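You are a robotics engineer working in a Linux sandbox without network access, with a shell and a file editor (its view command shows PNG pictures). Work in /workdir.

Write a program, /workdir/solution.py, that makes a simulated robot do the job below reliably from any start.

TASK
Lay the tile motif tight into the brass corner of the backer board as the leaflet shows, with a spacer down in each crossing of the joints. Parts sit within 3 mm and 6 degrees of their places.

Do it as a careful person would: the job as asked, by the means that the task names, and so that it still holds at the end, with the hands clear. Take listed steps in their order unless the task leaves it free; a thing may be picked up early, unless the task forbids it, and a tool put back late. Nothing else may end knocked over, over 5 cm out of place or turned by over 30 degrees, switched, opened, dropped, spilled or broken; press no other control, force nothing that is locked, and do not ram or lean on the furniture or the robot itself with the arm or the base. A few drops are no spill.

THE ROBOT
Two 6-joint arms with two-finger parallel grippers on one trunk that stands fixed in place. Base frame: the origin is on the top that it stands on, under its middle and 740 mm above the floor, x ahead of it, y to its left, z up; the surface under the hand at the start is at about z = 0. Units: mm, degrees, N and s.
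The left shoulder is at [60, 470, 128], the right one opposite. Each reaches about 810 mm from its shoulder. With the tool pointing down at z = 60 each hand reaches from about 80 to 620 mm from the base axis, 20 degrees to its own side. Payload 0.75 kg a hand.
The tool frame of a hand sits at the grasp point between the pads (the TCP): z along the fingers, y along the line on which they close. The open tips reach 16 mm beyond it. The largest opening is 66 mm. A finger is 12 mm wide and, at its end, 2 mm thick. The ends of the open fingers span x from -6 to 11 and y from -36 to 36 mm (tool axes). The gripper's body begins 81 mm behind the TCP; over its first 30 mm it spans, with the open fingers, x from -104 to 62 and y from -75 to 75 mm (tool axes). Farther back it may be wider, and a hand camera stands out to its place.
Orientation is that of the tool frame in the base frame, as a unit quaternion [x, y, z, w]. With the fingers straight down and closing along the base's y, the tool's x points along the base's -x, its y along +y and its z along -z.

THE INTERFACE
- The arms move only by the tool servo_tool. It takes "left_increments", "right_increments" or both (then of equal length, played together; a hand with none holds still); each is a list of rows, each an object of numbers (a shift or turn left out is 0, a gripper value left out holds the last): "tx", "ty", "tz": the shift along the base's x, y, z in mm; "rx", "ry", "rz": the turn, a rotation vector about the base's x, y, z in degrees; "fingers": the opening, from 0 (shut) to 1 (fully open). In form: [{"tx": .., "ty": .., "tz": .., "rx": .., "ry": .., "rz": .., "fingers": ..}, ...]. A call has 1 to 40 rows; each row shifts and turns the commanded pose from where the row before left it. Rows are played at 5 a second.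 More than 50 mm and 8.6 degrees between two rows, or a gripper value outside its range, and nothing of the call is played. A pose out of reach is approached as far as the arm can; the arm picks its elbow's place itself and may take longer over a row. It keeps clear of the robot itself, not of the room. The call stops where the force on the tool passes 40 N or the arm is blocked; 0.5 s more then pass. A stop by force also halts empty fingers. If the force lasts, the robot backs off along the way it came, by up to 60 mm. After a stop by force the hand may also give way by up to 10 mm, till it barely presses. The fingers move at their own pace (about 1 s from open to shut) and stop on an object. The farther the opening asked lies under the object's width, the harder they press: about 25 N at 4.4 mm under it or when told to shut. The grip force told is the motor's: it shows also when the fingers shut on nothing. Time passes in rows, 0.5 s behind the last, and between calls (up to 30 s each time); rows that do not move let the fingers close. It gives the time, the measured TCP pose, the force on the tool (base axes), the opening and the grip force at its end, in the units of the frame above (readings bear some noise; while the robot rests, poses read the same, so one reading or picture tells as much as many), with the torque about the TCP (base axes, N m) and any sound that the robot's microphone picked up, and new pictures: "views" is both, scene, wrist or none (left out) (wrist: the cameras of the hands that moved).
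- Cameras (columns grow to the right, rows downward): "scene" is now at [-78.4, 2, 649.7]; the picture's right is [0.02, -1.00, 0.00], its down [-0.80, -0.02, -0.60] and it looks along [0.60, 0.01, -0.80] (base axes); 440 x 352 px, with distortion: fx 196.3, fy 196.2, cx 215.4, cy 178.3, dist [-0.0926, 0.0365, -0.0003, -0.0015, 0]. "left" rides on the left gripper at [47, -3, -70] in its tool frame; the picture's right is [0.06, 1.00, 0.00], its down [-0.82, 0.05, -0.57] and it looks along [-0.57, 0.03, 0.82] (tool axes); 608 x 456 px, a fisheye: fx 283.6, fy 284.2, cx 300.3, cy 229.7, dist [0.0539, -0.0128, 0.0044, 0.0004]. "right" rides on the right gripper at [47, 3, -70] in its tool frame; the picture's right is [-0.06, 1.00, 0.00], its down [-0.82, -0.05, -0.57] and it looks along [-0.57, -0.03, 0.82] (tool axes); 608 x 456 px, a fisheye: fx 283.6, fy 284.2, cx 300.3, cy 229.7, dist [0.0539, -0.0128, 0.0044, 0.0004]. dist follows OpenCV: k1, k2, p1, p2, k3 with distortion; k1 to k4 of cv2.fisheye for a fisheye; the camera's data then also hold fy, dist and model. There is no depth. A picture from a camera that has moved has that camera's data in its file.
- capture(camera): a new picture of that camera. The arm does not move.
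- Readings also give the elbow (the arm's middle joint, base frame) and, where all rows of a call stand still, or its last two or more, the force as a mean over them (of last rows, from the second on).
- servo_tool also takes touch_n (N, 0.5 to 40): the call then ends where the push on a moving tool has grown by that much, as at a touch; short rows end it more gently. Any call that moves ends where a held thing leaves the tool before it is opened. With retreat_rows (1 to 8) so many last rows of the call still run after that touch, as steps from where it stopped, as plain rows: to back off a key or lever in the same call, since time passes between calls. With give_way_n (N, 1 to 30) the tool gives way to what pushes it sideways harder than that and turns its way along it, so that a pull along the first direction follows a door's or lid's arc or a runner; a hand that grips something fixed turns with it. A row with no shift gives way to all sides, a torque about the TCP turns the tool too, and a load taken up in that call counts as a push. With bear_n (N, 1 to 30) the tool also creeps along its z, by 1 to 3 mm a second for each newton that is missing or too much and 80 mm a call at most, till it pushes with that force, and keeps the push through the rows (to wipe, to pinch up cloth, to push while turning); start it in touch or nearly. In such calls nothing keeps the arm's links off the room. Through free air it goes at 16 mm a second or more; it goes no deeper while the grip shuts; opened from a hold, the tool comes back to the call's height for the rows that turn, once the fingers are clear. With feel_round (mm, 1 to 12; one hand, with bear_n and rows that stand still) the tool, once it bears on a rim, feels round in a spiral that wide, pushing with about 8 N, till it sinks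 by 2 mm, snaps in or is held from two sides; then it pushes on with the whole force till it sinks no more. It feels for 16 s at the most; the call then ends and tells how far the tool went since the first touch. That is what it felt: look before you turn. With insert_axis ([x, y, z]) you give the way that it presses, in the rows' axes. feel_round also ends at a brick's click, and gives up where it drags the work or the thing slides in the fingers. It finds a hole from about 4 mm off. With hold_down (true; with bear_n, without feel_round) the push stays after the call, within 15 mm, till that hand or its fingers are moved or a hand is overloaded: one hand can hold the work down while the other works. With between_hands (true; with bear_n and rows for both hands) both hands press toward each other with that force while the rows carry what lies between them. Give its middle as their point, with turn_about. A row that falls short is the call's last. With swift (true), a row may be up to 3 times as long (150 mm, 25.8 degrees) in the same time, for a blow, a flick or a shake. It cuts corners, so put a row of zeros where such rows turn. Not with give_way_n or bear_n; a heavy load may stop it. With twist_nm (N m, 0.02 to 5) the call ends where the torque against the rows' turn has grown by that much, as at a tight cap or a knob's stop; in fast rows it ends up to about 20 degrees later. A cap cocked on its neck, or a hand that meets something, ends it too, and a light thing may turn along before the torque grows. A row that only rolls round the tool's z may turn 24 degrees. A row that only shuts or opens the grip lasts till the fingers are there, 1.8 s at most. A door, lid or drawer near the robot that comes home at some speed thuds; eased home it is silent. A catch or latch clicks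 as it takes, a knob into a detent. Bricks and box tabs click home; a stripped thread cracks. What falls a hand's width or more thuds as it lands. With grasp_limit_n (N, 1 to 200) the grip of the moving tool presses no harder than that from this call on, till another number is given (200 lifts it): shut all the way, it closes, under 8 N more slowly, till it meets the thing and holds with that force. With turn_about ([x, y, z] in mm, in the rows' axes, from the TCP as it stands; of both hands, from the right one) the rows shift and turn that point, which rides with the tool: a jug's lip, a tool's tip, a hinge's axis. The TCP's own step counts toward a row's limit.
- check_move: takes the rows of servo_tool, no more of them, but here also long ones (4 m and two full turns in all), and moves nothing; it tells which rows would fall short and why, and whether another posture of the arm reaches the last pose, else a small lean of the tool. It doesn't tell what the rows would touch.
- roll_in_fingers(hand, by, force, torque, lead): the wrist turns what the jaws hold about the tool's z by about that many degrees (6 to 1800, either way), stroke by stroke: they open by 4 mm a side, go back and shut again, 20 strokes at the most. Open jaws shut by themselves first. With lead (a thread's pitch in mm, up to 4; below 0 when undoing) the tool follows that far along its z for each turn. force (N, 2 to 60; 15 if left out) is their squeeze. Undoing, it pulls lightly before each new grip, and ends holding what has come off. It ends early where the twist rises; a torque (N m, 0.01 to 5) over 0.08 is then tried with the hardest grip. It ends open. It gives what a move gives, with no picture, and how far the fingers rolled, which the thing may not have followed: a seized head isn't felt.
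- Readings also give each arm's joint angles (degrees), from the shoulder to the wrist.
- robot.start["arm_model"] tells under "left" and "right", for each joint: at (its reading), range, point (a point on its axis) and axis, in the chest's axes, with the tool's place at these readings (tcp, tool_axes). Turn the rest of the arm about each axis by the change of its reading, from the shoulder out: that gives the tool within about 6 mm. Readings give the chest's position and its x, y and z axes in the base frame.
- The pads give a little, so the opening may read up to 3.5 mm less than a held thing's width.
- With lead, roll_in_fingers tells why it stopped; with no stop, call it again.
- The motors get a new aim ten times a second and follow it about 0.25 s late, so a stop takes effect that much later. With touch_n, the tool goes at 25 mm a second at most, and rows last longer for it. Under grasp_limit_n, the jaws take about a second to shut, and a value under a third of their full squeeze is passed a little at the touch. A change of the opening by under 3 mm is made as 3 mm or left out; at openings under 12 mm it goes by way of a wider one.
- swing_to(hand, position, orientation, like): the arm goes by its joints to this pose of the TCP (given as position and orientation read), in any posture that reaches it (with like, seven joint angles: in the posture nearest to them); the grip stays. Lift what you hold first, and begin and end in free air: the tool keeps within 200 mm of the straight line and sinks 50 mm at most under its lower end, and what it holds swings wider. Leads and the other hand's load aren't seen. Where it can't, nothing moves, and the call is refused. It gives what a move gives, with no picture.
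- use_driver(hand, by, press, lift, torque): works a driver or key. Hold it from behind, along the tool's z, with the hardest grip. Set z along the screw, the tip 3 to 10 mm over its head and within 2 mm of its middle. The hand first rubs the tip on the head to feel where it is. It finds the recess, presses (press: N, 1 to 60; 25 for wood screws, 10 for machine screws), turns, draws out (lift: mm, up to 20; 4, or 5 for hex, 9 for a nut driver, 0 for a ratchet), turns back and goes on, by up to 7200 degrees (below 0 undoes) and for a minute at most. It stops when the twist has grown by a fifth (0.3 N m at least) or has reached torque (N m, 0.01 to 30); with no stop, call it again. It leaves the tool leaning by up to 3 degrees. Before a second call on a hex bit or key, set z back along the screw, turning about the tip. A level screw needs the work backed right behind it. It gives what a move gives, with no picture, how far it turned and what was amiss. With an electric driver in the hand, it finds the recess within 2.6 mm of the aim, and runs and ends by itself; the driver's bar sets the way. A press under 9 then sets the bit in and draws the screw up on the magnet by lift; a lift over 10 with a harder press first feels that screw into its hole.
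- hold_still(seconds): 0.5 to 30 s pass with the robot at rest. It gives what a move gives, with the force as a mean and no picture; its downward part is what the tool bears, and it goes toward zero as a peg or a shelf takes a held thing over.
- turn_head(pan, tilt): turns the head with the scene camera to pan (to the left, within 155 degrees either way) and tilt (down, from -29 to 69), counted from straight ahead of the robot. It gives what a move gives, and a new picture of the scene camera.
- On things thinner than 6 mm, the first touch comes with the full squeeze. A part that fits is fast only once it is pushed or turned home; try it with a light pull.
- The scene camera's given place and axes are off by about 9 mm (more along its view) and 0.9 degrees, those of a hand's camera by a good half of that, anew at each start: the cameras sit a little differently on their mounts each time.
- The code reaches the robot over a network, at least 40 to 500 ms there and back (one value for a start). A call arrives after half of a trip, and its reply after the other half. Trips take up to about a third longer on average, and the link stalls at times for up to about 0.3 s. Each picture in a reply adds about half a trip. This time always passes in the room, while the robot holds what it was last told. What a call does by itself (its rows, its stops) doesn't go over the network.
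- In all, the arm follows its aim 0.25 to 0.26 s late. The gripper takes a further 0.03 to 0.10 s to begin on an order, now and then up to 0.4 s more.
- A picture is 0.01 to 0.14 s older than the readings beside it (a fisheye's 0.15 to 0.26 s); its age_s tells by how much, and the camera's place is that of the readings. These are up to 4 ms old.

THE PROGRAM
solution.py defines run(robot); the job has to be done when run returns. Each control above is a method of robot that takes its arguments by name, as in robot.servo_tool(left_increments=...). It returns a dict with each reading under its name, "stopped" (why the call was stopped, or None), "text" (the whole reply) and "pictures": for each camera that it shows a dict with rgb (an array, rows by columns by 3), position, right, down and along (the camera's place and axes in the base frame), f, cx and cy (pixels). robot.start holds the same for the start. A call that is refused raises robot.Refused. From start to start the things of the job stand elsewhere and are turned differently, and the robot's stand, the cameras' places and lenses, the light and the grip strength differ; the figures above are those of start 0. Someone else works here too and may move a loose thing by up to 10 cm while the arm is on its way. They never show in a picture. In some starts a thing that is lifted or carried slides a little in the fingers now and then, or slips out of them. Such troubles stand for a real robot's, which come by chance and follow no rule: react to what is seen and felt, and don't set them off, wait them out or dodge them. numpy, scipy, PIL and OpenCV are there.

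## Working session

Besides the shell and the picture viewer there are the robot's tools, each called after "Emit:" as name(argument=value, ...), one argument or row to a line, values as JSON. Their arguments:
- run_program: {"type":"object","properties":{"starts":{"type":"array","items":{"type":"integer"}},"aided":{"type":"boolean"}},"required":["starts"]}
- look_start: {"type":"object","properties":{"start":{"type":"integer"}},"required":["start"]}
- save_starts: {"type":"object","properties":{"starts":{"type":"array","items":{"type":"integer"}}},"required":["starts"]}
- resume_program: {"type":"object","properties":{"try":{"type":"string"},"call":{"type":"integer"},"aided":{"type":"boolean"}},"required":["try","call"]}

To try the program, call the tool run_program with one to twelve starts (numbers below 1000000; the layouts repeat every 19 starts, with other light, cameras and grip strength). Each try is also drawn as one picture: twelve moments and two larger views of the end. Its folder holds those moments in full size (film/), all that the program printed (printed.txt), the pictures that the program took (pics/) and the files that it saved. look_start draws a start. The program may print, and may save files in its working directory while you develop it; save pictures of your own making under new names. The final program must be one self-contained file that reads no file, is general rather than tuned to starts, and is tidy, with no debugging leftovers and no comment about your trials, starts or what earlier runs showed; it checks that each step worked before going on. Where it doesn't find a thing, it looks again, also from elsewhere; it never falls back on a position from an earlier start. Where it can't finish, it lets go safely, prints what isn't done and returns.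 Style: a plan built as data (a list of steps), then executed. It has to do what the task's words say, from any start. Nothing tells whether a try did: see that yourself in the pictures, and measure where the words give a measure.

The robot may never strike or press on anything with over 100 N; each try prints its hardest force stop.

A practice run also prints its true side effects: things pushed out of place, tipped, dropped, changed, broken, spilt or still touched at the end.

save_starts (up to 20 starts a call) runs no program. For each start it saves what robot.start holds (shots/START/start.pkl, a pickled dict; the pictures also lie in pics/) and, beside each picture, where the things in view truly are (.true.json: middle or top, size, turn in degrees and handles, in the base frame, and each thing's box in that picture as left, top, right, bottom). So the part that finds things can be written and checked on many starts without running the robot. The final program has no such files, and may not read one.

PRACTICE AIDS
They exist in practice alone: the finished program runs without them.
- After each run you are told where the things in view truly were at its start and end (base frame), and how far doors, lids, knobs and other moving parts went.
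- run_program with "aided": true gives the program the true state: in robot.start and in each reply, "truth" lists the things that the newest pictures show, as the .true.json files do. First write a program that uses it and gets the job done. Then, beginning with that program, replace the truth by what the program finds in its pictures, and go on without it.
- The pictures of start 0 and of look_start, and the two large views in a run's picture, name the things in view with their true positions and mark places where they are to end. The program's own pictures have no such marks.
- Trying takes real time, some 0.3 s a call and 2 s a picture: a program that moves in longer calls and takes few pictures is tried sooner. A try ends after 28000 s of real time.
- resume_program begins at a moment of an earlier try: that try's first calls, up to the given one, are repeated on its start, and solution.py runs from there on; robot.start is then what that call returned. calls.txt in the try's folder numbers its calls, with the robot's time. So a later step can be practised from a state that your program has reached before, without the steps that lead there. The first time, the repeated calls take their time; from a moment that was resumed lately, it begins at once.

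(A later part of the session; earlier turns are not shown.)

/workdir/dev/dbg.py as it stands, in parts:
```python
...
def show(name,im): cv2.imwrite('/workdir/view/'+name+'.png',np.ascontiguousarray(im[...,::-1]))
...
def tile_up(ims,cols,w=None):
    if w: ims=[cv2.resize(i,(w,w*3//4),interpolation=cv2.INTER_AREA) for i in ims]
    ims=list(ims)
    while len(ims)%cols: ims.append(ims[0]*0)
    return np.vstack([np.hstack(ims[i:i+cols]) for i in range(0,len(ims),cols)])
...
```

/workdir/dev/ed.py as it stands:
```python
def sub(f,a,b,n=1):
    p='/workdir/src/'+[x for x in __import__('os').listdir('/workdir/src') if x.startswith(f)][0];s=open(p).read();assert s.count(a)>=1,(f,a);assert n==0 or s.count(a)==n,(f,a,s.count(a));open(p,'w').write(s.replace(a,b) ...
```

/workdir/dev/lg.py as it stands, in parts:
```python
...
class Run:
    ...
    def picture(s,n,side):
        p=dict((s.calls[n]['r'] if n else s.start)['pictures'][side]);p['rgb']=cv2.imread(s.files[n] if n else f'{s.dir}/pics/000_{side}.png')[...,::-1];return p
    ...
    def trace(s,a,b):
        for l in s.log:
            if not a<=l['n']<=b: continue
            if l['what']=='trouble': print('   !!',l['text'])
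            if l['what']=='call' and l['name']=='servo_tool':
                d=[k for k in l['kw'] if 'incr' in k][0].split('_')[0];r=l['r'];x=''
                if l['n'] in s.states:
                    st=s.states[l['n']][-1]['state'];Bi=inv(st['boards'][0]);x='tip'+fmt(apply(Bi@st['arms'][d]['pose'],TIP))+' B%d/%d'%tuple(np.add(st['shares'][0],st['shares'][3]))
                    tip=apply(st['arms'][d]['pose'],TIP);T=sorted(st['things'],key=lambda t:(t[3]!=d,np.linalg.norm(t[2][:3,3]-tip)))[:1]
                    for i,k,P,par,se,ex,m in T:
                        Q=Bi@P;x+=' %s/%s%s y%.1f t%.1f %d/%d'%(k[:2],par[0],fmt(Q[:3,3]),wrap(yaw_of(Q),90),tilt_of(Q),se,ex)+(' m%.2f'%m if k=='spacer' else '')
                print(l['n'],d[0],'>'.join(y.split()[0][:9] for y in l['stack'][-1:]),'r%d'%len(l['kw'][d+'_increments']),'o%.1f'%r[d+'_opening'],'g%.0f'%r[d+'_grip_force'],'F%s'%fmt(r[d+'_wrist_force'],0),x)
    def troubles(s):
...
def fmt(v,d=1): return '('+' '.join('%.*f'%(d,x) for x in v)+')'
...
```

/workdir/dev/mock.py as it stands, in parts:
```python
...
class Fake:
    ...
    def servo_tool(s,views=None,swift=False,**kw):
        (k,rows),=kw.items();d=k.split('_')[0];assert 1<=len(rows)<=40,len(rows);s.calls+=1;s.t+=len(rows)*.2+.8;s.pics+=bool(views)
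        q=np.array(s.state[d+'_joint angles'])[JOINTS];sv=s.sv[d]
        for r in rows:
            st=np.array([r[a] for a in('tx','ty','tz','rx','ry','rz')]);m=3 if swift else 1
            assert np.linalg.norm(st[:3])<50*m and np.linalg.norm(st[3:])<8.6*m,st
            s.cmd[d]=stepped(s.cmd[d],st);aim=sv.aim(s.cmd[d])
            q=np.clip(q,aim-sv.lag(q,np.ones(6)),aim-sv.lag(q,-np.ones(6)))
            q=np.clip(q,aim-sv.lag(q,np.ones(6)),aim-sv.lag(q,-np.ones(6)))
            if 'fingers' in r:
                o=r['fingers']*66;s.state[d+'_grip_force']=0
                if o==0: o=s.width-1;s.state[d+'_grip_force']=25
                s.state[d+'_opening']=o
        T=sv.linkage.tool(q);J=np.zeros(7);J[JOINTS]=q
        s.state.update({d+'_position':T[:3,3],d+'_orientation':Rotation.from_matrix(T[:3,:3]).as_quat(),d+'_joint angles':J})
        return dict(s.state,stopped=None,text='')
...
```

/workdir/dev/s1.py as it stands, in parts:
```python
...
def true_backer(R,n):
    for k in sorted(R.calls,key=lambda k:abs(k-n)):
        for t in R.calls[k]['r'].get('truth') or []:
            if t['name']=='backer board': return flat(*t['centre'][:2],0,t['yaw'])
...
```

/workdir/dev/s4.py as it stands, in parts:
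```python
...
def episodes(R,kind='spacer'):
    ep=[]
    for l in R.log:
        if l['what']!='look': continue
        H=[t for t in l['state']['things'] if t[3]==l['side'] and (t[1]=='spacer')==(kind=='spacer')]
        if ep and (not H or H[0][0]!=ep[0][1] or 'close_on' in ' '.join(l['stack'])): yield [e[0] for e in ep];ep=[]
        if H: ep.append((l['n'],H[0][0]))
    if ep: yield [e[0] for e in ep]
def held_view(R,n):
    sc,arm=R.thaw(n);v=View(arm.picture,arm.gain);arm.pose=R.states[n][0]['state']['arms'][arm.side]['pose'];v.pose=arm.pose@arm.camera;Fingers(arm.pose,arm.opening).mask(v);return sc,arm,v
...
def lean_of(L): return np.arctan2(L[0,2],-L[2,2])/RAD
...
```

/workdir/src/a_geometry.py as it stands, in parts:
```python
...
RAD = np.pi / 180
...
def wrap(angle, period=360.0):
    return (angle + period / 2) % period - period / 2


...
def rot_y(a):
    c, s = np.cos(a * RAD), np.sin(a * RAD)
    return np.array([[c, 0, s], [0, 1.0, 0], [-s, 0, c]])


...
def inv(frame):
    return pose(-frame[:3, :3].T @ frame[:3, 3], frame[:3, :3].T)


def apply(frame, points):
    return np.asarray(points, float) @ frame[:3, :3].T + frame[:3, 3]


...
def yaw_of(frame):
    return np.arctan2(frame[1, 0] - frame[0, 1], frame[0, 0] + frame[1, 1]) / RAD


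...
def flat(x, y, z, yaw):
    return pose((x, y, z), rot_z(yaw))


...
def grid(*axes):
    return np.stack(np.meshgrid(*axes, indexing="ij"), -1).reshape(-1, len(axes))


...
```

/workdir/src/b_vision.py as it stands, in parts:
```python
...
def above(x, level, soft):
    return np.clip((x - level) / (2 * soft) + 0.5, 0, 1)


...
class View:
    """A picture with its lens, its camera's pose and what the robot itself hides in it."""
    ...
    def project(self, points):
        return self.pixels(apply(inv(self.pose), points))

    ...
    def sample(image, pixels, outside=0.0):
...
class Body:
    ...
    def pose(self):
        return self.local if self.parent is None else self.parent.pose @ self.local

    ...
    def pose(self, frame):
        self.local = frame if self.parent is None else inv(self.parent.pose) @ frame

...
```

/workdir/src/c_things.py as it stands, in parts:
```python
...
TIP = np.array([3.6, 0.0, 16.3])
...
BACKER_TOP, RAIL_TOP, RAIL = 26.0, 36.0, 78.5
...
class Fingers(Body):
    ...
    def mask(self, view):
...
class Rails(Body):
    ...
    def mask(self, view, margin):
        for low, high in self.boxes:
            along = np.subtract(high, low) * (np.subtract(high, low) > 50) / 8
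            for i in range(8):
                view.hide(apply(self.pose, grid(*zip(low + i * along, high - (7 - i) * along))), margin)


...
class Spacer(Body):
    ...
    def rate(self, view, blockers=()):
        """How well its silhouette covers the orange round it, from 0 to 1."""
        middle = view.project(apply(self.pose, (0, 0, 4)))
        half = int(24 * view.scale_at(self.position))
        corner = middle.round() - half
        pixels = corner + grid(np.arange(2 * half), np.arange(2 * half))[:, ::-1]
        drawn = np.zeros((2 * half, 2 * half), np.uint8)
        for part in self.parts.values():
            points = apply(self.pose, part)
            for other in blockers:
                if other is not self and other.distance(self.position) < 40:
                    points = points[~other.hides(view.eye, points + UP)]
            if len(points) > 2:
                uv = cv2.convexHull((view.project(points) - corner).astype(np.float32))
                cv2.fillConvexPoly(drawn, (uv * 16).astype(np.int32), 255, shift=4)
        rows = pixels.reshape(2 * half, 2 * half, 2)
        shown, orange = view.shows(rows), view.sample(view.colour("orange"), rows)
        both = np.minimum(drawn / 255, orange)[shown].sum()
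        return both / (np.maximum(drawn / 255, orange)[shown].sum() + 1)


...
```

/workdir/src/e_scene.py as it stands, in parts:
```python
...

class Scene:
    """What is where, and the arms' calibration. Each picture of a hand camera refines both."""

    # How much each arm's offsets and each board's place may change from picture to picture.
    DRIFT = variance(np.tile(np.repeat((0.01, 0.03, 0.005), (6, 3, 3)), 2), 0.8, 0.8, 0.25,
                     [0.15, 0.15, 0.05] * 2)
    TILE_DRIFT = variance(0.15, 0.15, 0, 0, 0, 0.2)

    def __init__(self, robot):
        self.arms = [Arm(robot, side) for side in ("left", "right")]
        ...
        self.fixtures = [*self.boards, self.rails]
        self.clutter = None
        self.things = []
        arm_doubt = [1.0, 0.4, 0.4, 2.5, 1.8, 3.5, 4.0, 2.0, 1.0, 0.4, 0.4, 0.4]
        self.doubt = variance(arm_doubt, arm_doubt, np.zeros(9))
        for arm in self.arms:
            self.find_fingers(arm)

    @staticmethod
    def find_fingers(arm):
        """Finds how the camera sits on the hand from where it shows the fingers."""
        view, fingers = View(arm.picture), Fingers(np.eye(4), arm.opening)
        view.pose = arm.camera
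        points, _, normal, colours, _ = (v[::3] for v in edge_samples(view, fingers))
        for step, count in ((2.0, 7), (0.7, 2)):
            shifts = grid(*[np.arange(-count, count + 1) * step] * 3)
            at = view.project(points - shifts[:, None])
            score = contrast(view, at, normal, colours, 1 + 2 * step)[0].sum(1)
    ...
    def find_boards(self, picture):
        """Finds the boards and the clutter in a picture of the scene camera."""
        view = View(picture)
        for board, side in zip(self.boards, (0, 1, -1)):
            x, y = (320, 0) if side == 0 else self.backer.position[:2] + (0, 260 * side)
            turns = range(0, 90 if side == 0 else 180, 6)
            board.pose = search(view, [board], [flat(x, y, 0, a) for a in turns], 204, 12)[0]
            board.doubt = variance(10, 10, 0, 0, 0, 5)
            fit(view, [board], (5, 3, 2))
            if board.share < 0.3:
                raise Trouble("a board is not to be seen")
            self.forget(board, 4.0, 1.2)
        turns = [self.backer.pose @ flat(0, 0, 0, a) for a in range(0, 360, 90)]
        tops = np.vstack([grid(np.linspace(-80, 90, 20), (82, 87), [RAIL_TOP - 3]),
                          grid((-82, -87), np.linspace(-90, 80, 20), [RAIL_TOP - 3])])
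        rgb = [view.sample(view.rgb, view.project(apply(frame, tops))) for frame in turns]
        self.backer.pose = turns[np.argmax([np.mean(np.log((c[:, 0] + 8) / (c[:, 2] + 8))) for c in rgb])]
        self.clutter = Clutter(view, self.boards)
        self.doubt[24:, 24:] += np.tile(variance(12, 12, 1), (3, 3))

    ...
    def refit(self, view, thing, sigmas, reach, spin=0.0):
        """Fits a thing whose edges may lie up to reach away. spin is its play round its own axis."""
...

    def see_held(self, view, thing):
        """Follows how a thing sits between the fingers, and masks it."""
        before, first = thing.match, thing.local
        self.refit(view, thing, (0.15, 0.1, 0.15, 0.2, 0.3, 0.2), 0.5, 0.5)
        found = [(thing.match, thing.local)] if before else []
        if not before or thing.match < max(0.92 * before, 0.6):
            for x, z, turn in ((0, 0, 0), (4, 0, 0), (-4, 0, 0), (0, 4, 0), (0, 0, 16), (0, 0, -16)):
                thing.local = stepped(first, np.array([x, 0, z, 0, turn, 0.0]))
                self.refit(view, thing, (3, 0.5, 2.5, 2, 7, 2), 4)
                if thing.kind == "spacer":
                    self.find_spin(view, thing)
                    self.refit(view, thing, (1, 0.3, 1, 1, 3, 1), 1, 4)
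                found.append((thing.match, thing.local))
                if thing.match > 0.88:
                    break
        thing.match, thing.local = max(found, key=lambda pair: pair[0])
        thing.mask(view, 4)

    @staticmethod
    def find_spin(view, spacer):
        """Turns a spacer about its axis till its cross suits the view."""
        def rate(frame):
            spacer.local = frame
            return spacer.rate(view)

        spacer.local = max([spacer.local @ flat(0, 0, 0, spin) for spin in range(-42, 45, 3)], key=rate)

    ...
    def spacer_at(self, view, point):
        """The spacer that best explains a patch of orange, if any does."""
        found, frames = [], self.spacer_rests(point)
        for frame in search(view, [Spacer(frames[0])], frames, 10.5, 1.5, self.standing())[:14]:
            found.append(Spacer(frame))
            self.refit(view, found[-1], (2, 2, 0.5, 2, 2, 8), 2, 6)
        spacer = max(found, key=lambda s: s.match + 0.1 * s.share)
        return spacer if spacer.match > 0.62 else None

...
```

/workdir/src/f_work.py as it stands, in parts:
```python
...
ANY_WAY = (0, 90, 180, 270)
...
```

View /workdir/view/a.png

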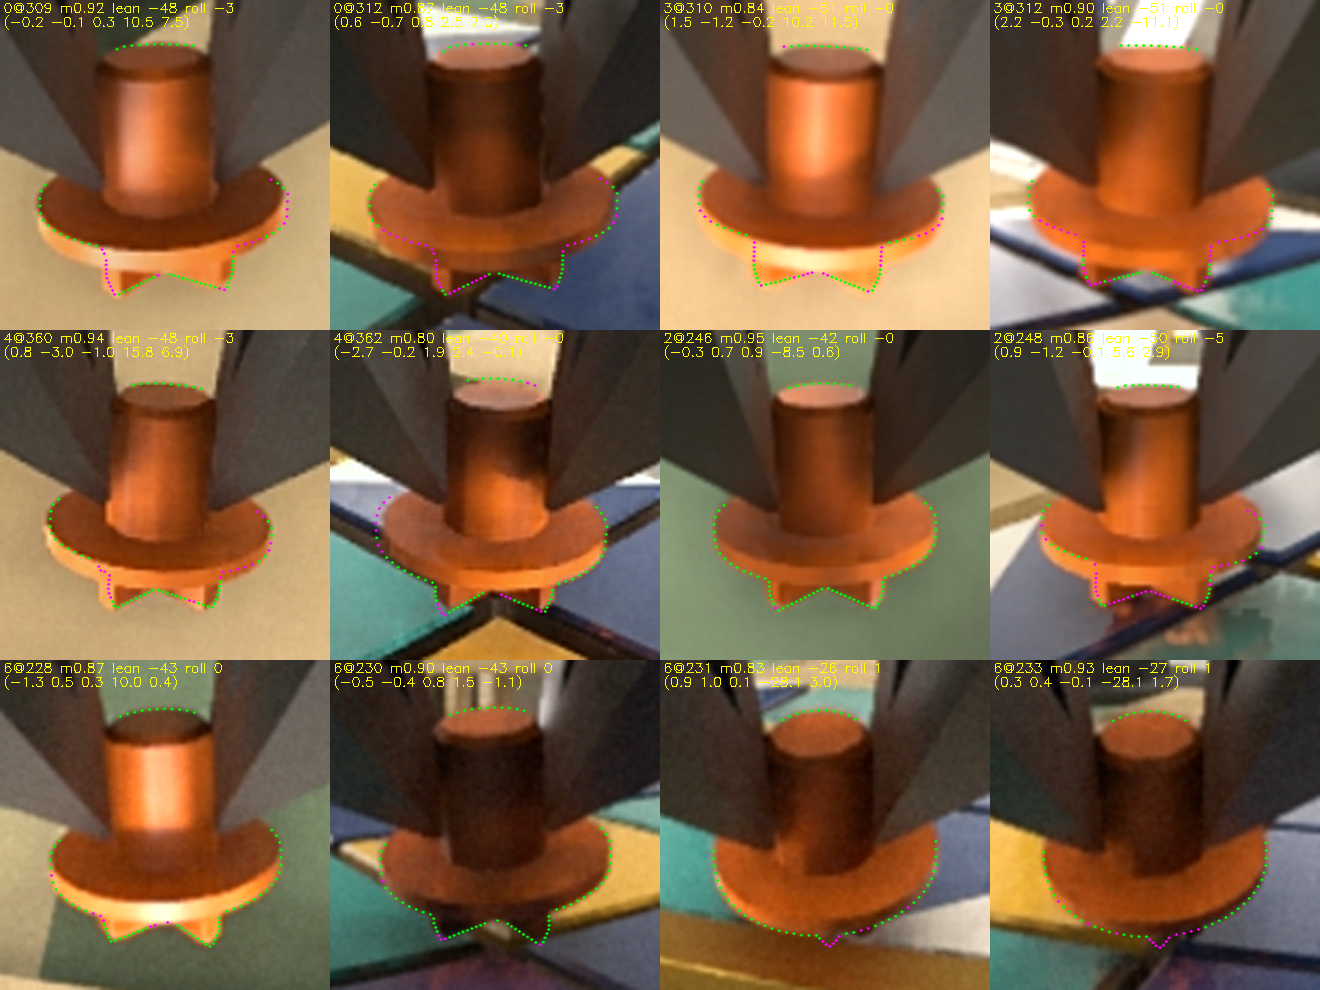

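```bash
cd /workdir; python3 - <<'E'
exec(open('/workdir/dev/ed.py').read())
s=open('/workdir/src/e_scene.py').read()
a=s.index('    def see_held');b=s.index('    @staticmethod\n    def find_spin')
s=s[:a]+'''    def see_held(self, view, thing):
        """Follows how a thing sits between the fingers, where it may slide and tip, and masks it."""
        before, first = thing.match, thing.local
        self.refit(view, thing, (0.15, 0.1, 0.15, 0.2, 0.3, 0.2), 0.5, 0.5)
        found = [(thing.match + 0.06, thing.match, thing.local)] if before else []
        if not before or thing.match < max(0.9 * before, 0.6):
            tips = pose(TIP - (0, 0, 4))
            for x, z, turn in SLIPS:
                thing.local = tips @ pose((x, 0, z), rot_y(turn)) @ inv(tips) @ first
                self.refit(view, thing, (1.5, 0.4, 1.2, 1, 3, 1), 3)
                if thing.kind == "spacer" and not before:
                    self.find_spin(view, thing)
                self.refit(view, thing, (1.5, 0.3, 1.2, 1, 3, 1), 1, 0.5 if before else 4)
                found.append((thing.match - np.hypot(np.hypot(x, z), turn / 4) / 200, thing.match, thing.local))
                if thing.match > 0.9:
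                    break
        _, thing.match, thing.local = max(found, key=lambda entry: entry[0])
        thing.mask(view, 4)

'''+s[b:]
s=s.replace('''class Scene:
''','''# How a held thing may have shifted along the tool's x and z, and tipped about its y.
SLIPS = sorted(grid((0, -2, 2, -5, 5), (0, 3), (0, -8, 8, -18, 18)).tolist(),
               key=lambda slip: np.linalg.norm(np.divide(slip, (1, 1, 4))))[:30]


class Scene:
''')
open('/workdir/src/e_scene.py','w').write(s)
sub('c','''        """How well its silhouette covers the orange round it, from 0 to 1."""''','''        """How well its silhouette and its edges suit the orange round it, from 0 to 1."""''')
sub('c','''        return both / (np.maximum(drawn / 255, orange)[shown].sum() + 1)''','''        return 0.75 * both / (np.maximum(drawn / 255, orange)[shown].sum() + 1) + 0.25 * self.share''')
sub('e','''key=lambda s: s.match + 0.1 * s.share)''','''key=lambda s: s.match)''')
E
python3 dev/s4.py 009 | cut -c1-140
```

```text
0 240 r prior (9.7 18.8 -40.0) 1st (9.6 19.3 -40.4) last (9.5 19.3 -40.3) m0.82-0.94 err (-0.4 0.2 0.4 0.9 -0.1) 0s
0 275 r prior (10.5 19.9 -40.0) 1st (10.7 19.0 -41.5) last (10.6 18.9 -41.3) m0.88-0.95 err (-0.4 0.2 1.0 -0.3 0.2) 0s
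0 309 r prior (10.1 18.4 -40.0) 1st (10.5 18.1 -40.2) last (10.4 18.1 -40.1) m0.80-0.95 err (0.0 -0.2 0.7 -1.2 0.2) 2s
0 355 l prior (11.0 20.2 -40.0) 1st (10.7 19.5 -41.3) last (10.7 19.5 -41.3) m0.79-0.92 err (-0.6 -0.4 0.7 -1.1 -0.3) 1s
1 267 r prior (9.2 19.4 -40.0) 1st (11.3 18.2 -42.8) last (11.2 18.0 -42.5) m0.88-0.97 err (-0.2 0.1 0.5 -1.4 0.3) 0s
1 301 r prior (10.8 20.1 -40.0) 1st (10.7 19.9 -40.1) last (10.5 19.4 -40.3) m0.86-0.97 err (-0.2 0.2 0.4 0.0 -0.2) 0s
1 316 r prior (9.9 20.2 -40.0) 1st (10.0 19.6 -39.9) last (10.1 19.6 -39.8) m0.79-0.94 err (-0.8 0.6 0.8 0.7 -0.0) 1s
1 351 r prior (9.1 19.2 -40.0) 1st (9.8 18.7 -41.0) last (9.7 18.7 -40.6) m0.73-0.96 err (0.1 0.1 0.8 -1.3 0.1) 1s
1 366 r prior (10.6 19.7 -40.0) 1st (10.4 19.3 -41.1) last (10.4 19.2 -40.9) m0.84-0.96 err (0.7 0.5 0.4 0.8 0.0) 0s
1 377 r prior (9.6 19.4 -40.0) 1st (9.1 19.5 -40.8) last (9.9 20.0 -40.6) m0.72-0.95 err (-0.1 0.3 0.8 1.0 -0.3) 1s
10 235 r prior (10.0 18.6 -40.0) 1st (10.4 17.8 -40.2) last (10.4 18.0 -40.3) m0.79-0.95 err (-0.5 0.1 0.5 2.4 0.2) 1s
10 259 r prior (10.3 19.4 -40.0) 1st (10.8 18.7 -41.9) last (10.7 18.5 -41.6) m0.81-0.93 err (0.1 -0.2 0.7 0.7 -0.1) 0s
10 294 r prior (9.7 20.2 -40.0) 1st (9.9 19.8 -41.1) last (9.9 19.7 -40.8) m0.78-0.96 err (-0.0 0.1 0.2 0.5 -0.2) 1s
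10 317 r prior (10.7 20.6 -40.0) 1st (10.8 20.0 -41.0) last (10.9 19.8 -40.9) m0.83-0.97 err (-0.2 -0.3 0.2 0.2 0.5) 1s
10 340 r prior (9.9 20.3 -40.0) 1st (9.9 20.0 -42.2) last (9.9 19.9 -42.1) m0.81-0.95 err (-1.0 -1.0 0.4 0.3 0.0) 1s
10 372 r prior (10.0 19.1 -40.0) 1st (9.6 18.9 -40.2) last (9.5 18.9 -40.2) m0.77-0.96 err (-1.2 -0.6 0.6 -0.6 -0.7) 1s
12 310 r prior (8.8 18.3 -40.0) 1st (10.9 17.7 -41.5) last (10.8 17.5 -41.2) m0.91-0.94 err (-0.8 0.0 0.2 -0.2 0.7) 0s
12 343 r prior (8.7 19.3 -40.0) 1st (9.6 19.0 -40.8) last (9.6 18.9 -40.5) m0.79-0.95 err (-0.5 -0.6 0.4 -0.0 -0.1) 1s
12 354 r prior (10.5 18.6 -40.0) 1st (10.2 18.5 -40.5) last (10.3 18.4 -40.3) m0.83-0.96 err (0.4 -0.5 0.4 -0.5 0.4) 1s
12 364 r prior (10.5 18.5 -40.0) 1st (10.2 18.4 -40.4) last (10.1 18.5 -40.5) m0.87-0.97 err (-0.5 -0.3 0.6 -1.3 -0.2) 0s
2 246 r prior (9.3 21.4 -40.0) 1st (9.8 20.4 -41.9) last (9.8 20.5 -42.2) m0.71-0.96 err (0.4 -0.6 -0.2 1.1 0.2) 1s
3 256 l prior (10.7 20.0 -40.0) 1st (10.5 19.9 -40.1) last (10.8 19.4 -39.2) m0.88-0.93 err (1.1 -0.3 0.5 -1.8 -0.5) 1s
3 310 l prior (9.4 19.5 -40.0) 1st (9.5 18.8 -50.8) last (9.5 18.7 -50.6) m0.78-0.87 err (2.0 -0.2 0.3 5.3 -10.7) 1s
4 274 r prior (9.7 20.2 -40.0) 1st (10.0 19.4 -43.5) last (9.9 19.4 -43.4) m0.76-0.95 err (-0.8 0.7 0.3 0.6 -1.0) 1s
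4 285 r prior (10.2 19.0 -40.0) 1st (9.6 19.3 -39.9) last (9.8 19.1 -39.8) m0.87-0.97 err (-0.1 -0.2 -0.4 -0.4 0.1) 0s
4 326 l prior (8.9 19.1 -40.0) 1st (10.1 18.8 -39.2) last (10.0 18.7 -39.2) m0.76-0.95 err (-0.1 -1.2 0.1 0.3 -0.4) 1s
4 360 l prior (10.6 19.3 -40.0) 1st (10.0 20.1 -41.3) last (10.3 19.9 -41.1) m0.76-0.88 err (0.4 -0.4 0.3 4.0 0.6) 2s
4 381 l prior (9.8 20.2 -40.0) 1st (10.3 19.3 -40.1) last (10.4 19.3 -40.2) m0.79-0.95 err (-0.7 -0.2 0.8 -0.7 1.0) 1s
5 250 r prior (11.2 18.6 -40.0) 1st (10.5 18.2 -40.4) last (10.6 18.1 -40.3) m0.81-0.94 err (0.4 0.9 0.1 -1.2 0.3) 0s
5 262 r prior (9.8 20.0 -40.0) 1st (10.0 19.3 -39.8) last (10.1 19.3 -39.7) m0.74-0.97 err (0.6 -0.1 0.0 -1.6 0.6) 1s
6 228 r prior (10.0 20.1 -40.0) 1st (10.5 19.8 -42.7) last (7.1 21.7 -29.0) m0.84-0.92 err (-0.0 0.1 0.4 4.2 -0.5) 2s
8 240 r prior (10.2 20.5 -40.0) 1st (10.8 19.9 -42.9) last (10.6 20.1 -42.8) m0.68-0.92 err (-0.6 0.8 0.3 1.4 -0.9) 1s
median abs [ 0.42  0.29  0.43  0.93  0.36] 90% [ 1.05  0.85  0.90  2.26  0.92] mean [-0.15 -0.06  0.43  0.32  0.04]
```

```bash
cd /workdir; cat > dev/s6.py <<'E'
exec(open('/workdir/dev/s4.py').read().split('\nif __name__')[0])
for run,n in(('009:3',310),('009:0',309),('009:4',360)):
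    R=Run(run);sc,arm,v=held_view(R,n);c=v.project(apply(arm.held.pose,(0,0,5))).round().astype(int);raw=arm.picture['rgb']
    print(run,v.gain)
    for dx in(0,22):
      print('  ',' '.join('%d/%.2f/%.2f/%.1f'%(raw[y,c[0]+dx,0],*(lambda L:(L[0]-L[1],L[2]-L[1]))(np.log(v.rgb[y,c[0]+dx]+8)),v.rgb[y,c[0]+dx,1]/130) for y in range(c[1]-42,c[1]-16,2)))
E
python3 dev/s6.py
```

```text
009:3 [ 0.90  0.94  1.00]
   216/0.19/-0.30/1.2 214/0.20/-0.30/1.2 211/0.20/-0.30/1.2 212/0.22/-0.32/1.2 237/0.22/-0.32/1.3 255/0.13/-0.29/1.5 255/0.14/-0.31/1.5 255/0.26/-0.30/1.4 170/0.70/-0.75/0.6 140/0.89/-1.45/0.4 136/0.83/-1.21/0.4 128/0.82/-1.10/0.4 125/0.77/-0.89/0.4
   218/0.19/-0.31/1.2 218/0.21/-0.32/1.2 231/0.27/-0.37/1.2 249/0.38/-0.51/1.2 250/0.46/-0.67/1.1 249/0.44/-0.69/1.1 253/0.35/-0.61/1.2 255/0.29/-0.59/1.3 255/0.28/-0.58/1.3 240/0.43/-0.57/1.1 153/0.77/-1.12/0.5 147/0.75/-0.80/0.4 137/0.79/-0.88/0.4
009:0 [ 0.80  0.84  0.87]
   191/0.17/-0.33/1.0 187/0.17/-0.32/1.0 189/0.18/-0.33/1.0 209/0.36/-0.46/0.9 252/0.41/-0.51/1.0 255/0.38/-0.53/1.1 255/0.37/-0.50/1.1 160/0.59/-0.80/0.5 110/0.84/-1.36/0.3 109/0.83/-1.36/0.3 103/0.78/-1.21/0.3 99/0.81/-1.08/0.2 99/0.79/-1.10/0.2
   195/0.18/-0.34/1.0 193/0.19/-0.33/1.0 193/0.19/-0.32/1.0 195/0.18/-0.33/1.0 201/0.22/-0.35/1.0 253/0.24/-0.33/1.2 255/0.23/-0.33/1.2 255/0.22/-0.30/1.3 161/0.55/-0.56/0.5 115/0.82/-0.97/0.3 120/0.75/-0.85/0.3 114/0.80/-0.99/0.3 113/0.72/-0.87/0.3
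009:4 [ 0.82  0.85  0.87]
   199/0.17/-0.32/1.0 197/0.17/-0.30/1.0 191/0.17/-0.31/1.0 188/0.17/-0.29/1.0 189/0.17/-0.31/1.0 201/0.31/-0.40/0.9 238/0.61/-0.75/0.8 250/0.68/-0.91/0.8 229/0.66/-0.80/0.7 141/0.88/-1.86/0.3 134/0.78/-1.28/0.4 121/0.77/-1.39/0.3 119/0.75/-1.14/0.3
   199/0.17/-0.30/1.0 197/0.16/-0.32/1.0 197/0.17/-0.31/1.0 194/0.16/-0.33/1.0 191/0.19/-0.33/1.0 185/0.22/-0.35/0.9 188/0.20/-0.34/1.0 213/0.32/-0.43/1.0 254/0.35/-0.56/1.1 255/0.33/-0.59/1.1 230/0.46/-0.65/0.9 135/0.85/-1.41/0.3 136/0.73/-0.85/0.4
```

```bash
cd /workdir; python3 - <<'E'
exec(open('/workdir/dev/ed.py').read())
sub('e','if not before or thing.match < max(0.9 * before, 0.6):','if not before or thing.match < 0.86:')
sub('e','''SLIPS = sorted(grid((0, -2, 2, -5, 5), (0, 3), (0, -8, 8, -18, 18)).tolist(),
               key=lambda slip: np.linalg.norm(np.divide(slip, (1, 1, 4))))[:30]''','''SLIPS = [(0, 0, 0), (0, 0, 8), (0, 0, -8), (2.5, 0, 0), (-2.5, 0, 0), (0, 3, 0), (0, -2.5, 0), (0, 0, 17),
         (0, 0, -17), (6, 0, 0), (-6, 0, 0), (0, 3, 12), (0, 3, -12), (0, 0, 28), (0, 0, -28)]''')
E
python3 dev/s4.py 009 | cut -c1-140 | awk '/^3 310|^4 360|^6 2|median|^2 2|^8 /'; python3 dev/lg.py tr 009:9 56 86 | cut -c1-150
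```

```text
2 246 r prior (9.3 21.4 -40.0) 1st (9.8 20.4 -41.9) last (9.8 20.5 -42.2) m0.71-0.96 err (0.4 -0.6 -0.2 1.1 0.2) 2s
3 310 l prior (9.4 19.5 -40.0) 1st (9.5 18.8 -50.8) last (9.2 19.6 -39.9) m0.81-0.96 err (2.1 -0.1 -0.1 5.6 -0.2) 1s
4 360 l prior (10.6 19.3 -40.0) 1st (10.0 20.1 -41.3) last (10.3 19.9 -41.1) m0.76-0.88 err (0.4 -0.4 0.3 4.0 0.6) 2s
6 228 r prior (10.0 20.1 -40.0) 1st (10.5 19.8 -42.7) last (7.1 21.7 -29.0) m0.84-0.92 err (-0.0 0.1 0.4 4.1 -0.5) 1s
8 240 r prior (10.2 20.5 -40.0) 1st (10.8 19.9 -42.9) last (10.6 20.1 -42.8) m0.68-0.92 err (-0.6 0.8 0.3 1.4 -0.9) 1s
median abs [ 0.42  0.29  0.43  0.92  0.35] 90% [ 1.05  0.85  0.90  2.26  0.75] mean [-0.15 -0.06  0.43  0.32  0.05]
56 l push_tile r5 o48.8 g0 F(-0 1 -4) 
57 l cruise r10 o66.0 g0 F(1 -1 2) tip(-1.9 48.5 53.9) B94/136 te/b(-0.1 46.4 36.0) y0.0 t0.0 115/121
58 l push_tile r6 o66.0 g0 F(0 -2 2) tip(-1.6 49.3 37.2) B76/126 te/b(-0.0 46.3 36.0) y-0.1 t0.0 129/138
59 l push_tile r2 o42.2 g1 F(1 -4 3) tip(-1.5 48.1 35.5) B59/94 te/b(0.1 53.1 36.0) y0.3 t0.0 103/108
60 l push_tile r2 o48.5 g0 F(-1 4 1) 
61 l push_tile r5 o48.5 g0 F(-0 -0 -3) tip(-2.0 51.5 55.8) B59/94 te/b(0.1 53.1 36.0) y0.3 t0.0 103/108
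62 l cruise r13 o66.0 g0 F(3 -6 -0) tip(-94.1 161.1 61.8) B115/185 co/l(-95.2 162.7 21.5) y-31.0 t0.2 135/138
63 l take_tile r5 o66.0 g0 F(1 -1 3) tip(-97.0 161.0 29.0) B76/130 co/l(-95.3 162.3 21.3) y-30.9 t0.2 167/178
64 l close_on r5 o66.0 g0 F(-2 -2 3) 
65 l close_on r2 o48.8 g33 F(-0 -1 5) 
66 l close_on r6 o48.8 g33 F(1 0 -6) tip(-96.0 165.2 44.1) B74/111 co/l(-95.9 165.0 51.7) y-30.6 t2.6 138/163
67 l cruise r10 o48.8 g33 F(-4 8 -1) tip(55.1 45.9 56.2) B111/193 co/l(55.2 45.8 63.9) y0.2 t0.8 141/163
68 l lower r5 o48.8 g33 F(1 -2 0) tip(55.8 44.6 43.5) B77/152 co/l(55.8 44.7 51.1) y-0.1 t0.8 145/163
69 l lower r6 o48.8 g33 F(-2 1 10) tip(55.5 44.3 35.2) B70/148 co/l(53.9 44.6 43.0) y1.4 t7.3 84/158
70 l lower r4 o48.8 g34 F(-7 8 8) tip(54.8 44.7 36.3) B58/129 co/l(53.4 45.0 43.7) y-0.2 t6.4 68/154
71 l lower r4 o48.8 g33 F(-9 10 8) tip(55.4 43.9 37.4) B55/126 co/l(55.4 44.2 45.3) y1.1 t3.6 61/151
72 l lower r4 o48.8 g33 F(-8 10 9) tip(55.3 43.7 36.4) B55/124 co/l(55.3 43.9 45.4) y1.6 t2.9 61/150
73 l lower r4 o48.8 g33 F(-9 9 10) tip(54.9 43.8 35.6) B51/120 co/l(52.9 44.1 43.5) y-0.0 t6.6 59/147
74 l lower r4 o48.8 g33 F(-9 8 10) tip(55.0 43.6 37.2) B54/131 co/l(54.4 43.9 45.9) y1.3 t2.7 54/137
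75 l lower r5 o48.8 g33 F(-5 6 10) tip(54.9 43.8 35.9) B52/128 co/l(54.1 44.1 44.5) y0.3 t2.2 57/139
76 l lower r4 o48.8 g33 F(-8 8 7) tip(55.3 44.2 36.1) B53/140 co/l(54.2 44.5 44.2) y-0.9 t2.7 51/136
77 l lower r4 o48.8 g33 F(-9 9 9) tip(55.2 43.8 35.6) B53/140 co/l(52.7 44.0 43.4) y-1.4 t4.2 13/138
78 l lower r4 o48.8 g33 F(-8 7 10) tip(55.7 43.2 36.4) B56/143 co/l(53.6 43.4 44.3) y0.2 t2.2 5/142
   !! a corner part does not get to its place
79 l free_hand r6 o48.8 g33 F(-1 -0 -4) 
80 l cruise r7 o48.8 g33 F(9 -9 -1) tip(71.7 3.8 62.5) B96/149 co/l(70.3 3.1 70.5) y37.1 t2.4 51/133
81 l set_down r7 o48.8 g33 F(7 -7 -0) tip(71.7 3.8 38.7) B82/129 co/l(67.7 1.7 45.0) y37.7 t2.4 50/134
82 l set_down r4 o48.8 g33 F(-8 10 5) tip(73.8 2.5 38.1) B80/128 co/l(71.5 1.6 44.8) y36.6 t3.4 51/134
83 l let_go r2 o62.0 g0 F(-7 8 2) 
84 l let_go r8 o62.0 g0 F(-4 3 -3) tip(73.9 3.8 55.0) B103/165 te/b(-0.5 53.0 36.0) y0.3 t0.0 28/42
   !! a corner part is not where it was
85 l free_hand r6 o62.0 g0 F(-1 -0 -3) 
86 l cruise r17 o62.0 g0 F(4 -2 2) 
```

```bash
cd /workdir; python3 dev/lg.py crop 009:9@63,66,68,69,78,84 && echo ok; python3 - <<'E'
exec(open('/workdir/dev/s1.py').read().split('\nif __name__')[0])
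R=Run('009:9')
for n in (63,66,67,68,69,70,78,82,84):
    B=true_backer(R,n);print(n,fmt(B[:2,3]),[(fmt(apply(inv(B),t['centre'])),t.get('yaw'),t.get('tilt')) for t in R.calls[n]['r']['truth'] if t['name']=='corner tile'])
E
```

```text
ok
63 (286.0 28.0) [('(-52.4 -53.8 31.0)', -4.0, 0), ('(-298.3 -20.9 17.0)', -178.0, 0), ('(-162.8 -94.6 17.0)', -35.0, 0), ('(256.3 -38.2 29.0)', 0.0, 0)]
66 (286.0 28.0) [('(-52.4 -53.8 31.0)', -4.0, 0), ('(-298.3 -20.9 17.0)', -178.0, 0), ('(-164.7 -95.7 47.0)', -34.0, 0), ('(256.3 -38.2 29.0)', 0.0, 0)]
67 (286.0 28.0) [('(-52.4 -53.8 31.0)', -4.0, 0), ('(-298.3 -20.9 17.0)', -178.0, 0), ('(-45.9 54.9 58.0)', -94.0, 2), ('(256.3 -38.2 29.0)', 0.0, 0)]
68 (286.0 28.0) [('(-52.4 -53.8 31.0)', -4.0, 0), ('(-298.3 -20.9 17.0)', -178.0, 0), ('(-43.9 55.1 46.0)', -94.0, 3), ('(256.3 -38.2 29.0)', 0.0, 0)]
69 (286.0 28.0) [('(-52.4 -53.8 31.0)', -4.0, 0), ('(-298.3 -20.9 17.0)', -178.0, 0), ('(-43.9 55.1 38.0)', -93.0, 9), ('(256.3 -38.2 29.0)', 0.0, 0)]
70 (286.0 28.0) [('(-52.4 -53.8 31.0)', -4.0, 0), ('(-298.3 -20.9 17.0)', -178.0, 0), ('(-43.9 55.1 40.0)', -94.0, 6), ('(256.3 -38.2 29.0)', 0.0, 0)]
78 (286.0 28.0) [('(-52.4 -53.8 31.0)', -4.0, 0), ('(-298.3 -20.9 17.0)', -178.0, 0), ('(-42.1 57.2 41.0)', -94.0, 1), ('(256.3 -38.2 29.0)', 0.0, 0)]
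82 (286.0 28.0) [('(-52.4 -53.8 31.0)', -4.0, 0), ('(-298.3 -20.9 17.0)', -178.0, 0), ('(-2.2 75.0 42.0)', -59.0, 7), ('(256.3 -38.2 29.0)', 0.0, 0)]
84 (286.0 28.0) [('(-52.4 -53.8 31.0)', -4.0, 0), ('(-298.3 -20.9 17.0)', -178.0, 0), ('(-2.2 74.0 40.0)', -60.0, 15), ('(256.3 -38.2 29.0)', 0.0, 0)]
```

View /workdir/view/a.png

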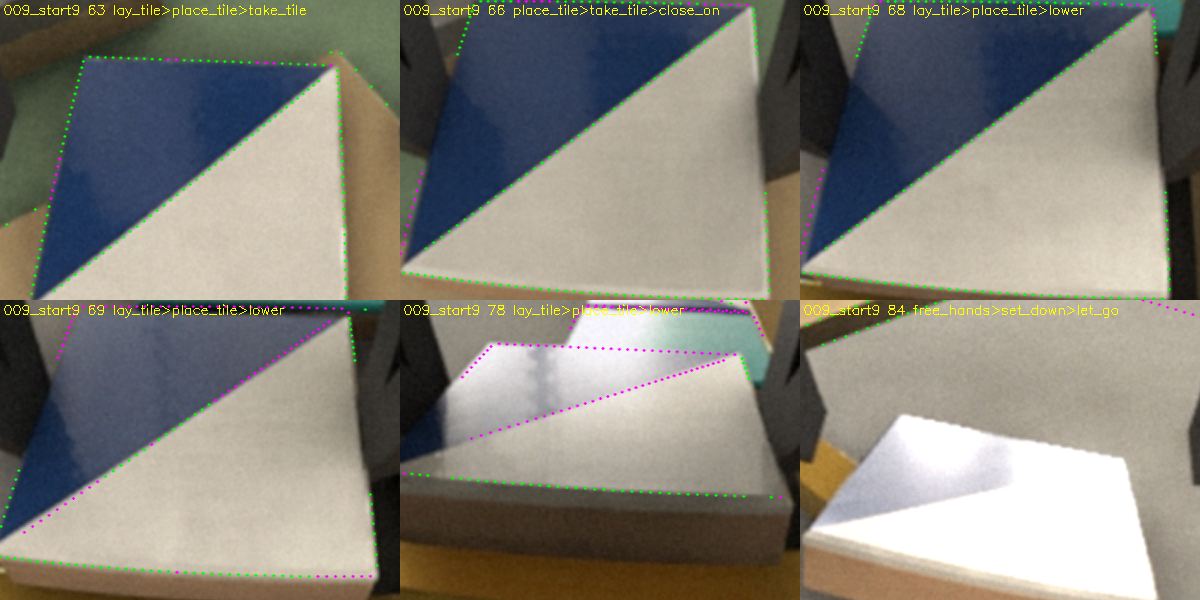

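```bash
cd /workdir; cat > dev/s7.py <<'E'
exec(open('/workdir/dev/s1.py').read().split('\nif __name__')[0])
ims=[]
for d in sorted(glob.glob('/workdir/runs/009_start*')):
    R=Run(d.split('/')[-1]);n=[n for n,l in R.calls.items() if l['name']=='capture'][0];st=R.states[n][0]['state'];v=View(R.picture(n,'scene'));B=st['boards'][0];T=true_backer(R,n)
    tops = np.vstack([grid(np.linspace(-80, 90, 20), (82, 87), [RAIL_TOP - 3]),grid((-82, -87), np.linspace(-90, 80, 20), [RAIL_TOP - 3])])
    sc=[np.mean(np.log((c[:, 0] + 8) / (c[:, 2] + 8))) for c in [v.sample(v.rgb,v.project(apply(B@flat(0,0,0,a),tops))) for a in ANY_WAY]]
    print(d[-7:],fmt(B[:2,3]-T[:2,3]),'%.0f'%wrap(yaw_of(B)-yaw_of(T)),fmt(sc,2))
    if d.endswith(('t9','t3')):
        im=cv2.resize(np.clip(v.rgb,0,255).astype('uint8'),None,fx=4,fy=4,interpolation=cv2.INTER_CUBIC)
        for uv in v.project(np.vstack([apply(B,tops),apply(B,grid((-110,110),(-110,110),[26]))])): cv2.circle(im,tuple((uv*4+1.5).astype(int)),1,(255,0,255),-1)
        c=(v.project(B[:3,3])*4).astype(int);ims.append(im[c[1]-200:c[1]+200,c[0]-300:c[0]+300])
show('a',tile_up(ims,2))
E
python3 dev/s7.py
```

```text
_start0 (-11.1 2.3) -1 (0.52 0.22 0.17 0.45)
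_start1 (-17.6 4.6) 1 (0.52 0.52 0.16 0.17)
start10 (-3.7 -8.7) -1 (0.84 0.49 0.19 0.48)
start12 (0.2 11.4) -1 (0.77 0.47 0.18 0.45)
_start2 (7.9 11.6) 0 (0.65 0.48 0.18 0.33)
_start3 (2.1 5.9) 0 (0.62 0.53 0.17 0.24)
_start4 (-4.7 10.6) 0 (0.72 0.45 0.18 0.42)
_start5 (-5.2 2.3) -1 (0.71 0.44 0.18 0.42)
_start6 (5.1 6.1) 0 (0.79 0.48 0.20 0.46)
_start7 (-24.9 -8.9) 0 (0.74 0.50 0.18 0.40)
_start8 (-0.9 -9.6) -0 (0.55 0.47 0.19 0.23)
_start9 (-11.1 12.5) 90 (0.41 0.13 0.15 0.40)
```

View /workdir/view/a.png

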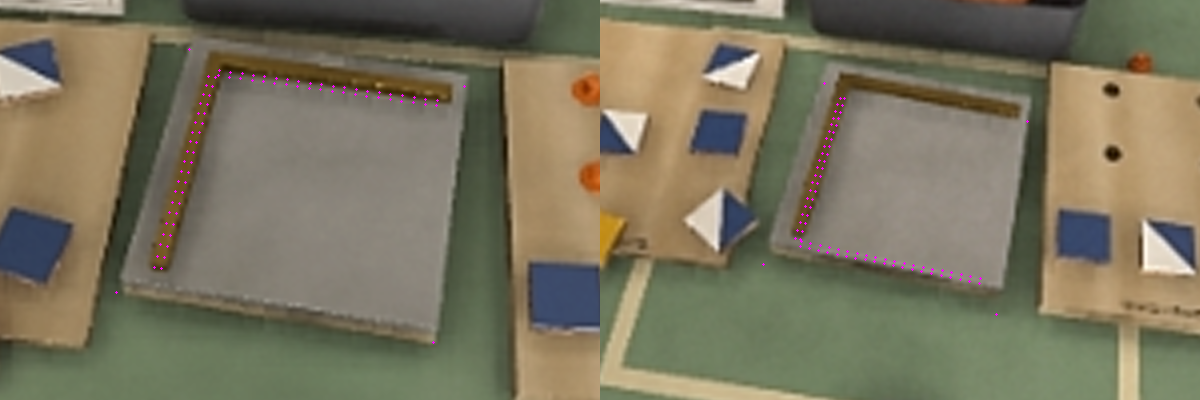

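```bash
cd /workdir; python3 - <<'E'
exec(open('/workdir/dev/ed.py').read())
s=open('/workdir/src/e_scene.py').read()
a=s.index('        turns = [self.backer.pose @ flat(0, 0, 0, a) for a in range(0, 360, 90)]');b=s.index('        self.clutter = Clutter')
s=s[:a]+'''        points = grid(*[np.linspace(-105, 105, 71)] * 2, [RAIL_TOP - 3])
        rgb = view.sample(view.rgb, view.project(apply(self.backer.pose, points))) + 8
        x, y, _ = above(np.log(rgb[:, 0] / rgb[:, 2]), 0.7, 0.15) @ points
        self.backer.pose = self.backer.pose @ flat(0, 0, 0, 90 * (np.arctan2(y, x) / RAD // 90 - 1))
'''+s[b:]
open('/workdir/src/e_scene.py','w').write(s)
E
cat > dev/s8.py <<'E'
exec(open('/workdir/dev/s1.py').read().split('\nif __name__')[0])
for d in sorted(glob.glob('/workdir/runs/00[89]_start*')):
    R=Run(d.split('/')[-1]);n=[n for n,l in R.calls.items() if l['name']=='capture'][0]
    class Rb: start=dict(R.start,pictures={d:R.picture(0,d) for d in('left','right')})
    sc=Scene(Rb);p=R.picture(n,'scene');sc.find_boards(p);view=View(p);T=true_backer(R,n)
    points = grid(*[np.linspace(-105, 105, 71)] * 2, [RAIL_TOP - 3]);rgb = view.sample(view.rgb, view.project(apply(sc.backer.pose, points))) + 8;w=above(np.log(rgb[:, 0] / rgb[:, 2]), 0.7, 0.15)
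    print(d[-7:],'%.0f'%wrap(yaw_of(sc.backer.pose)-yaw_of(T)),fmt((w@points)[:2]/w.sum(),0),'%.0f'%w.sum(),end=' | ')
print()
for run,n in(('009:12',17),('009:12',191),('009:12',220),('009:12',237),('009:3',140),('009:7',67)):
    R=Run(run);l=R.calls[n];d=[k for k in l['kw'] if 'incr' in k][0];side=d.split('_')[0];rows=l['kw'][d];r=l['r']
    m=max(k for k in R.states if k<n);st=R.states[m][-1]['state'];h=[t for t in st['things'] if t[3]==side]
    print(run,n,len(rows),l['kw'].get('swift'),'at',fmt(r[side+'_position'],0),'open',r[side+'_opening'],'grip before',R.calls[n-1]['r'][side+'_grip_force'],'local',h and fmt((inv(st['arms'][side]['pose'])@h[0][2])[:3,3]),'dt %.1f'%(r['time_s']-R.calls[n-1]['r']['time_s']),r['text'].split('\n')[-1][-60:] if 'thud' in r['text'] else '')
    print('    tz',fmt([x['tz'] for x in rows],0),'xy',fmt([np.hypot(x['tx'],x['ty']) for x in rows],0))
    T={(t['name'],tuple(t['centre'])):t for k in range(n,n+14) for t in R.calls[k]['r'].get('truth') or [] if t['name'].endswith(' tile')}
    t=min(T.values(),key=lambda t:np.linalg.norm(np.subtract(t['centre'],r[side+'_position'])[:2]));print('    nearest tile after',t['centre'],t.get('tilt'))
E
python3 dev/s8.py
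```

```text
_start0 -1 (-59 32) 331 | _start1 1 (-30 62) 443 | start10 -1 (-29 45) 422 | _start6 0 (-49 29) 340 | _start0 -1 (-59 31) 331 | _start1 1 (-30 62) 443 | start10 -1 (-29 45) 422 | start12 -1 (-32 51) 381 | _start2 0 (-26 62) 436 | _start3 0 (-32 57) 511 | _start4 0 (-32 49) 295 | _start5 -1 (-31 52) 329 | _start6 0 (-49 29) 341 | _start7 0 (-31 56) 426 | _start8 -0 (-28 38) 451 | _start9 -0 (-88 17) 160 | 
009:12 17 6 None at (246 200 61) open 0.0 grip before 33.1 local [] dt 1.9 
    tz (21 7 7 7 0 0) xy (6 0 0 0 0 0)
    nearest tile after [242.0, 195.0, 17.0] 0
009:12 191 13 None at (248 67 74) open 0.0 grip before 32.9 local (3.0 -0.2 8.2) dt 3.6 
    tz (-3 -6 2 2 2 2 2 2 2 2 0 0 0) xy (0 34 33 33 33 33 33 33 33 33 0 0 0)
    nearest tile after [241.0, 52.0, 31.0] 0
009:12 220 6 None at (280 -298 69) open 0.0 grip before 32.7 local [] dt 2.6 
    tz (17 8 8 8 0 0) xy (6 0 0 0 0 0)
    nearest tile after [282.0, -305.0, 29.0] 0
009:12 237 14 None at (235 17 76) open 0.0 grip before 32.9 local (3.4 -0.1 9.2) dt 5.0 
    tz (-4 -5 1 1 1 1 1 1 1 1 1 0 0 0) xy (1 33 33 33 33 33 33 33 32 32 32 0 0 0)
    nearest tile after [243.0, 72.0, 31.0] 0
009:3 140 6 None at (208 -140 78) open 0.0 grip before 28.4 local [] dt 2.4 
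    tz (23 8 8 8 0 0) xy (5 0 0 0 0 0)
    nearest tile after [216.0, -145.0, 29.0] 0
009:7 67 18 True at (372 -121 74) open 0.0 grip before 19.6 local (2.8 0.1 9.6) dt 3.9 
    tz (-3 -5 0 0 0 0 0 0 0 0 1 1 1 1 1 0 0 0) xy (0 19 20 20 20 20 20 20 20 20 20 20 20 19 19 0 0 0)
    nearest tile after [346.0, -143.0, 20.0] 138
```

```bash
cd /workdir; cat > dev/s9.py <<'E'
exec(open('/workdir/dev/s4.py').read().split('\nif __name__')[0])
for d in sorted(glob.glob('/workdir/runs/%s_start*'%sys.argv[1])):
    R=Run(d.split('/')[-1]);out=[]
    for ep in episodes(R,'tile'):
        L=[]
        for n in ep:
            s=R.states[n][0];h=[t for t in s['state']['things'] if t[3]==s['side']][0];l=inv(s['state']['arms'][s['side']]['pose'])@h[2];L.append([l[0,3],l[2,3],lean_of(l),h[6]])
        L=np.array(L);j=np.abs(np.diff(L[:3,:3],axis=0)/(1,1,2)).max() if len(L)>1 else 0
        out.append('%d:%.0f'%(len(ep),L[0,1])+('[%d %s]'%(ep[0],' '.join(fmt(x[:3],0) for x in L[:3])) if j>2 else '')+('m%.1f'%L[:,3].min() if L[:,3].min()<.65 else ''))
    print(d.split('start')[1],' '.join(out))
E
python3 dev/s9.py 009
```

```text
0 4:10 4:10 5:10[70 (1 10 -11) (0 15 -15) (0 15 -15)] 5:10m0.6 5:10 4:9 4:9 4:9 4:10
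1 5:10 4:9 4:10 4:10 4:10 5:9 4:11m0.6 4:10 5:10
10 5:9 4:11 4:10 4:10 4:10 5:10 4:10m0.5 4:9 4:9
12 4:8 4:9 4:9 4:9 4:9 4:9m0.5 1:8 1:9 4:8 5:9
2 4:9m0.6 5:11 5:9 4:9 4:10 5:9 4:9 4:10 5:11
3 4:9[17 (3 9 -1) (3 12 -1) (3 12 -1)] 4:10 4:10 4:10 4:11 4:9 5:10[186 (4 10 -1) (5 12 1) (5 13 3)] 4:11[210 (2 11 -1) (2 13 -2) (3 13 -0)] 5:9[237 (4 9 -0) (4 13 -2) (4 13 -1)]
4 5:8 4:11 4:12 6:10 4:11 4:10 4:9 4:12 4:9
5 7:8 4:10 5:9 4:10 6:9 4:9 4:11m0.6 4:10 7:11 5:11
6 4:6[18 (5 6 -1) (3 8 -1) (3 8 -1)] 4:11[39 (2 11 -2) (3 10 3) (4 10 2)] 4:10 5:10 4:10 4:10 4:10 4:9 4:10
7 5:10 4:11 1:10 5:12 4:9[127 (3 9 -1) (4 12 1) (4 12 1)] 5:11[155 (5 11 12) (4 15 13) (4 15 13)] 4:10 4:11 5:10
8 5:9 4:10 4:9 4:10 4:11 4:11m0.6 5:10 4:9 4:9
9 5:11 5:11 16:9m0.4 16:9m0.3 16:9m0.4 16:9[168 (3 9 -9) (2 11 -13) (3 10 -13)]m0.4 18:10m0.4
```

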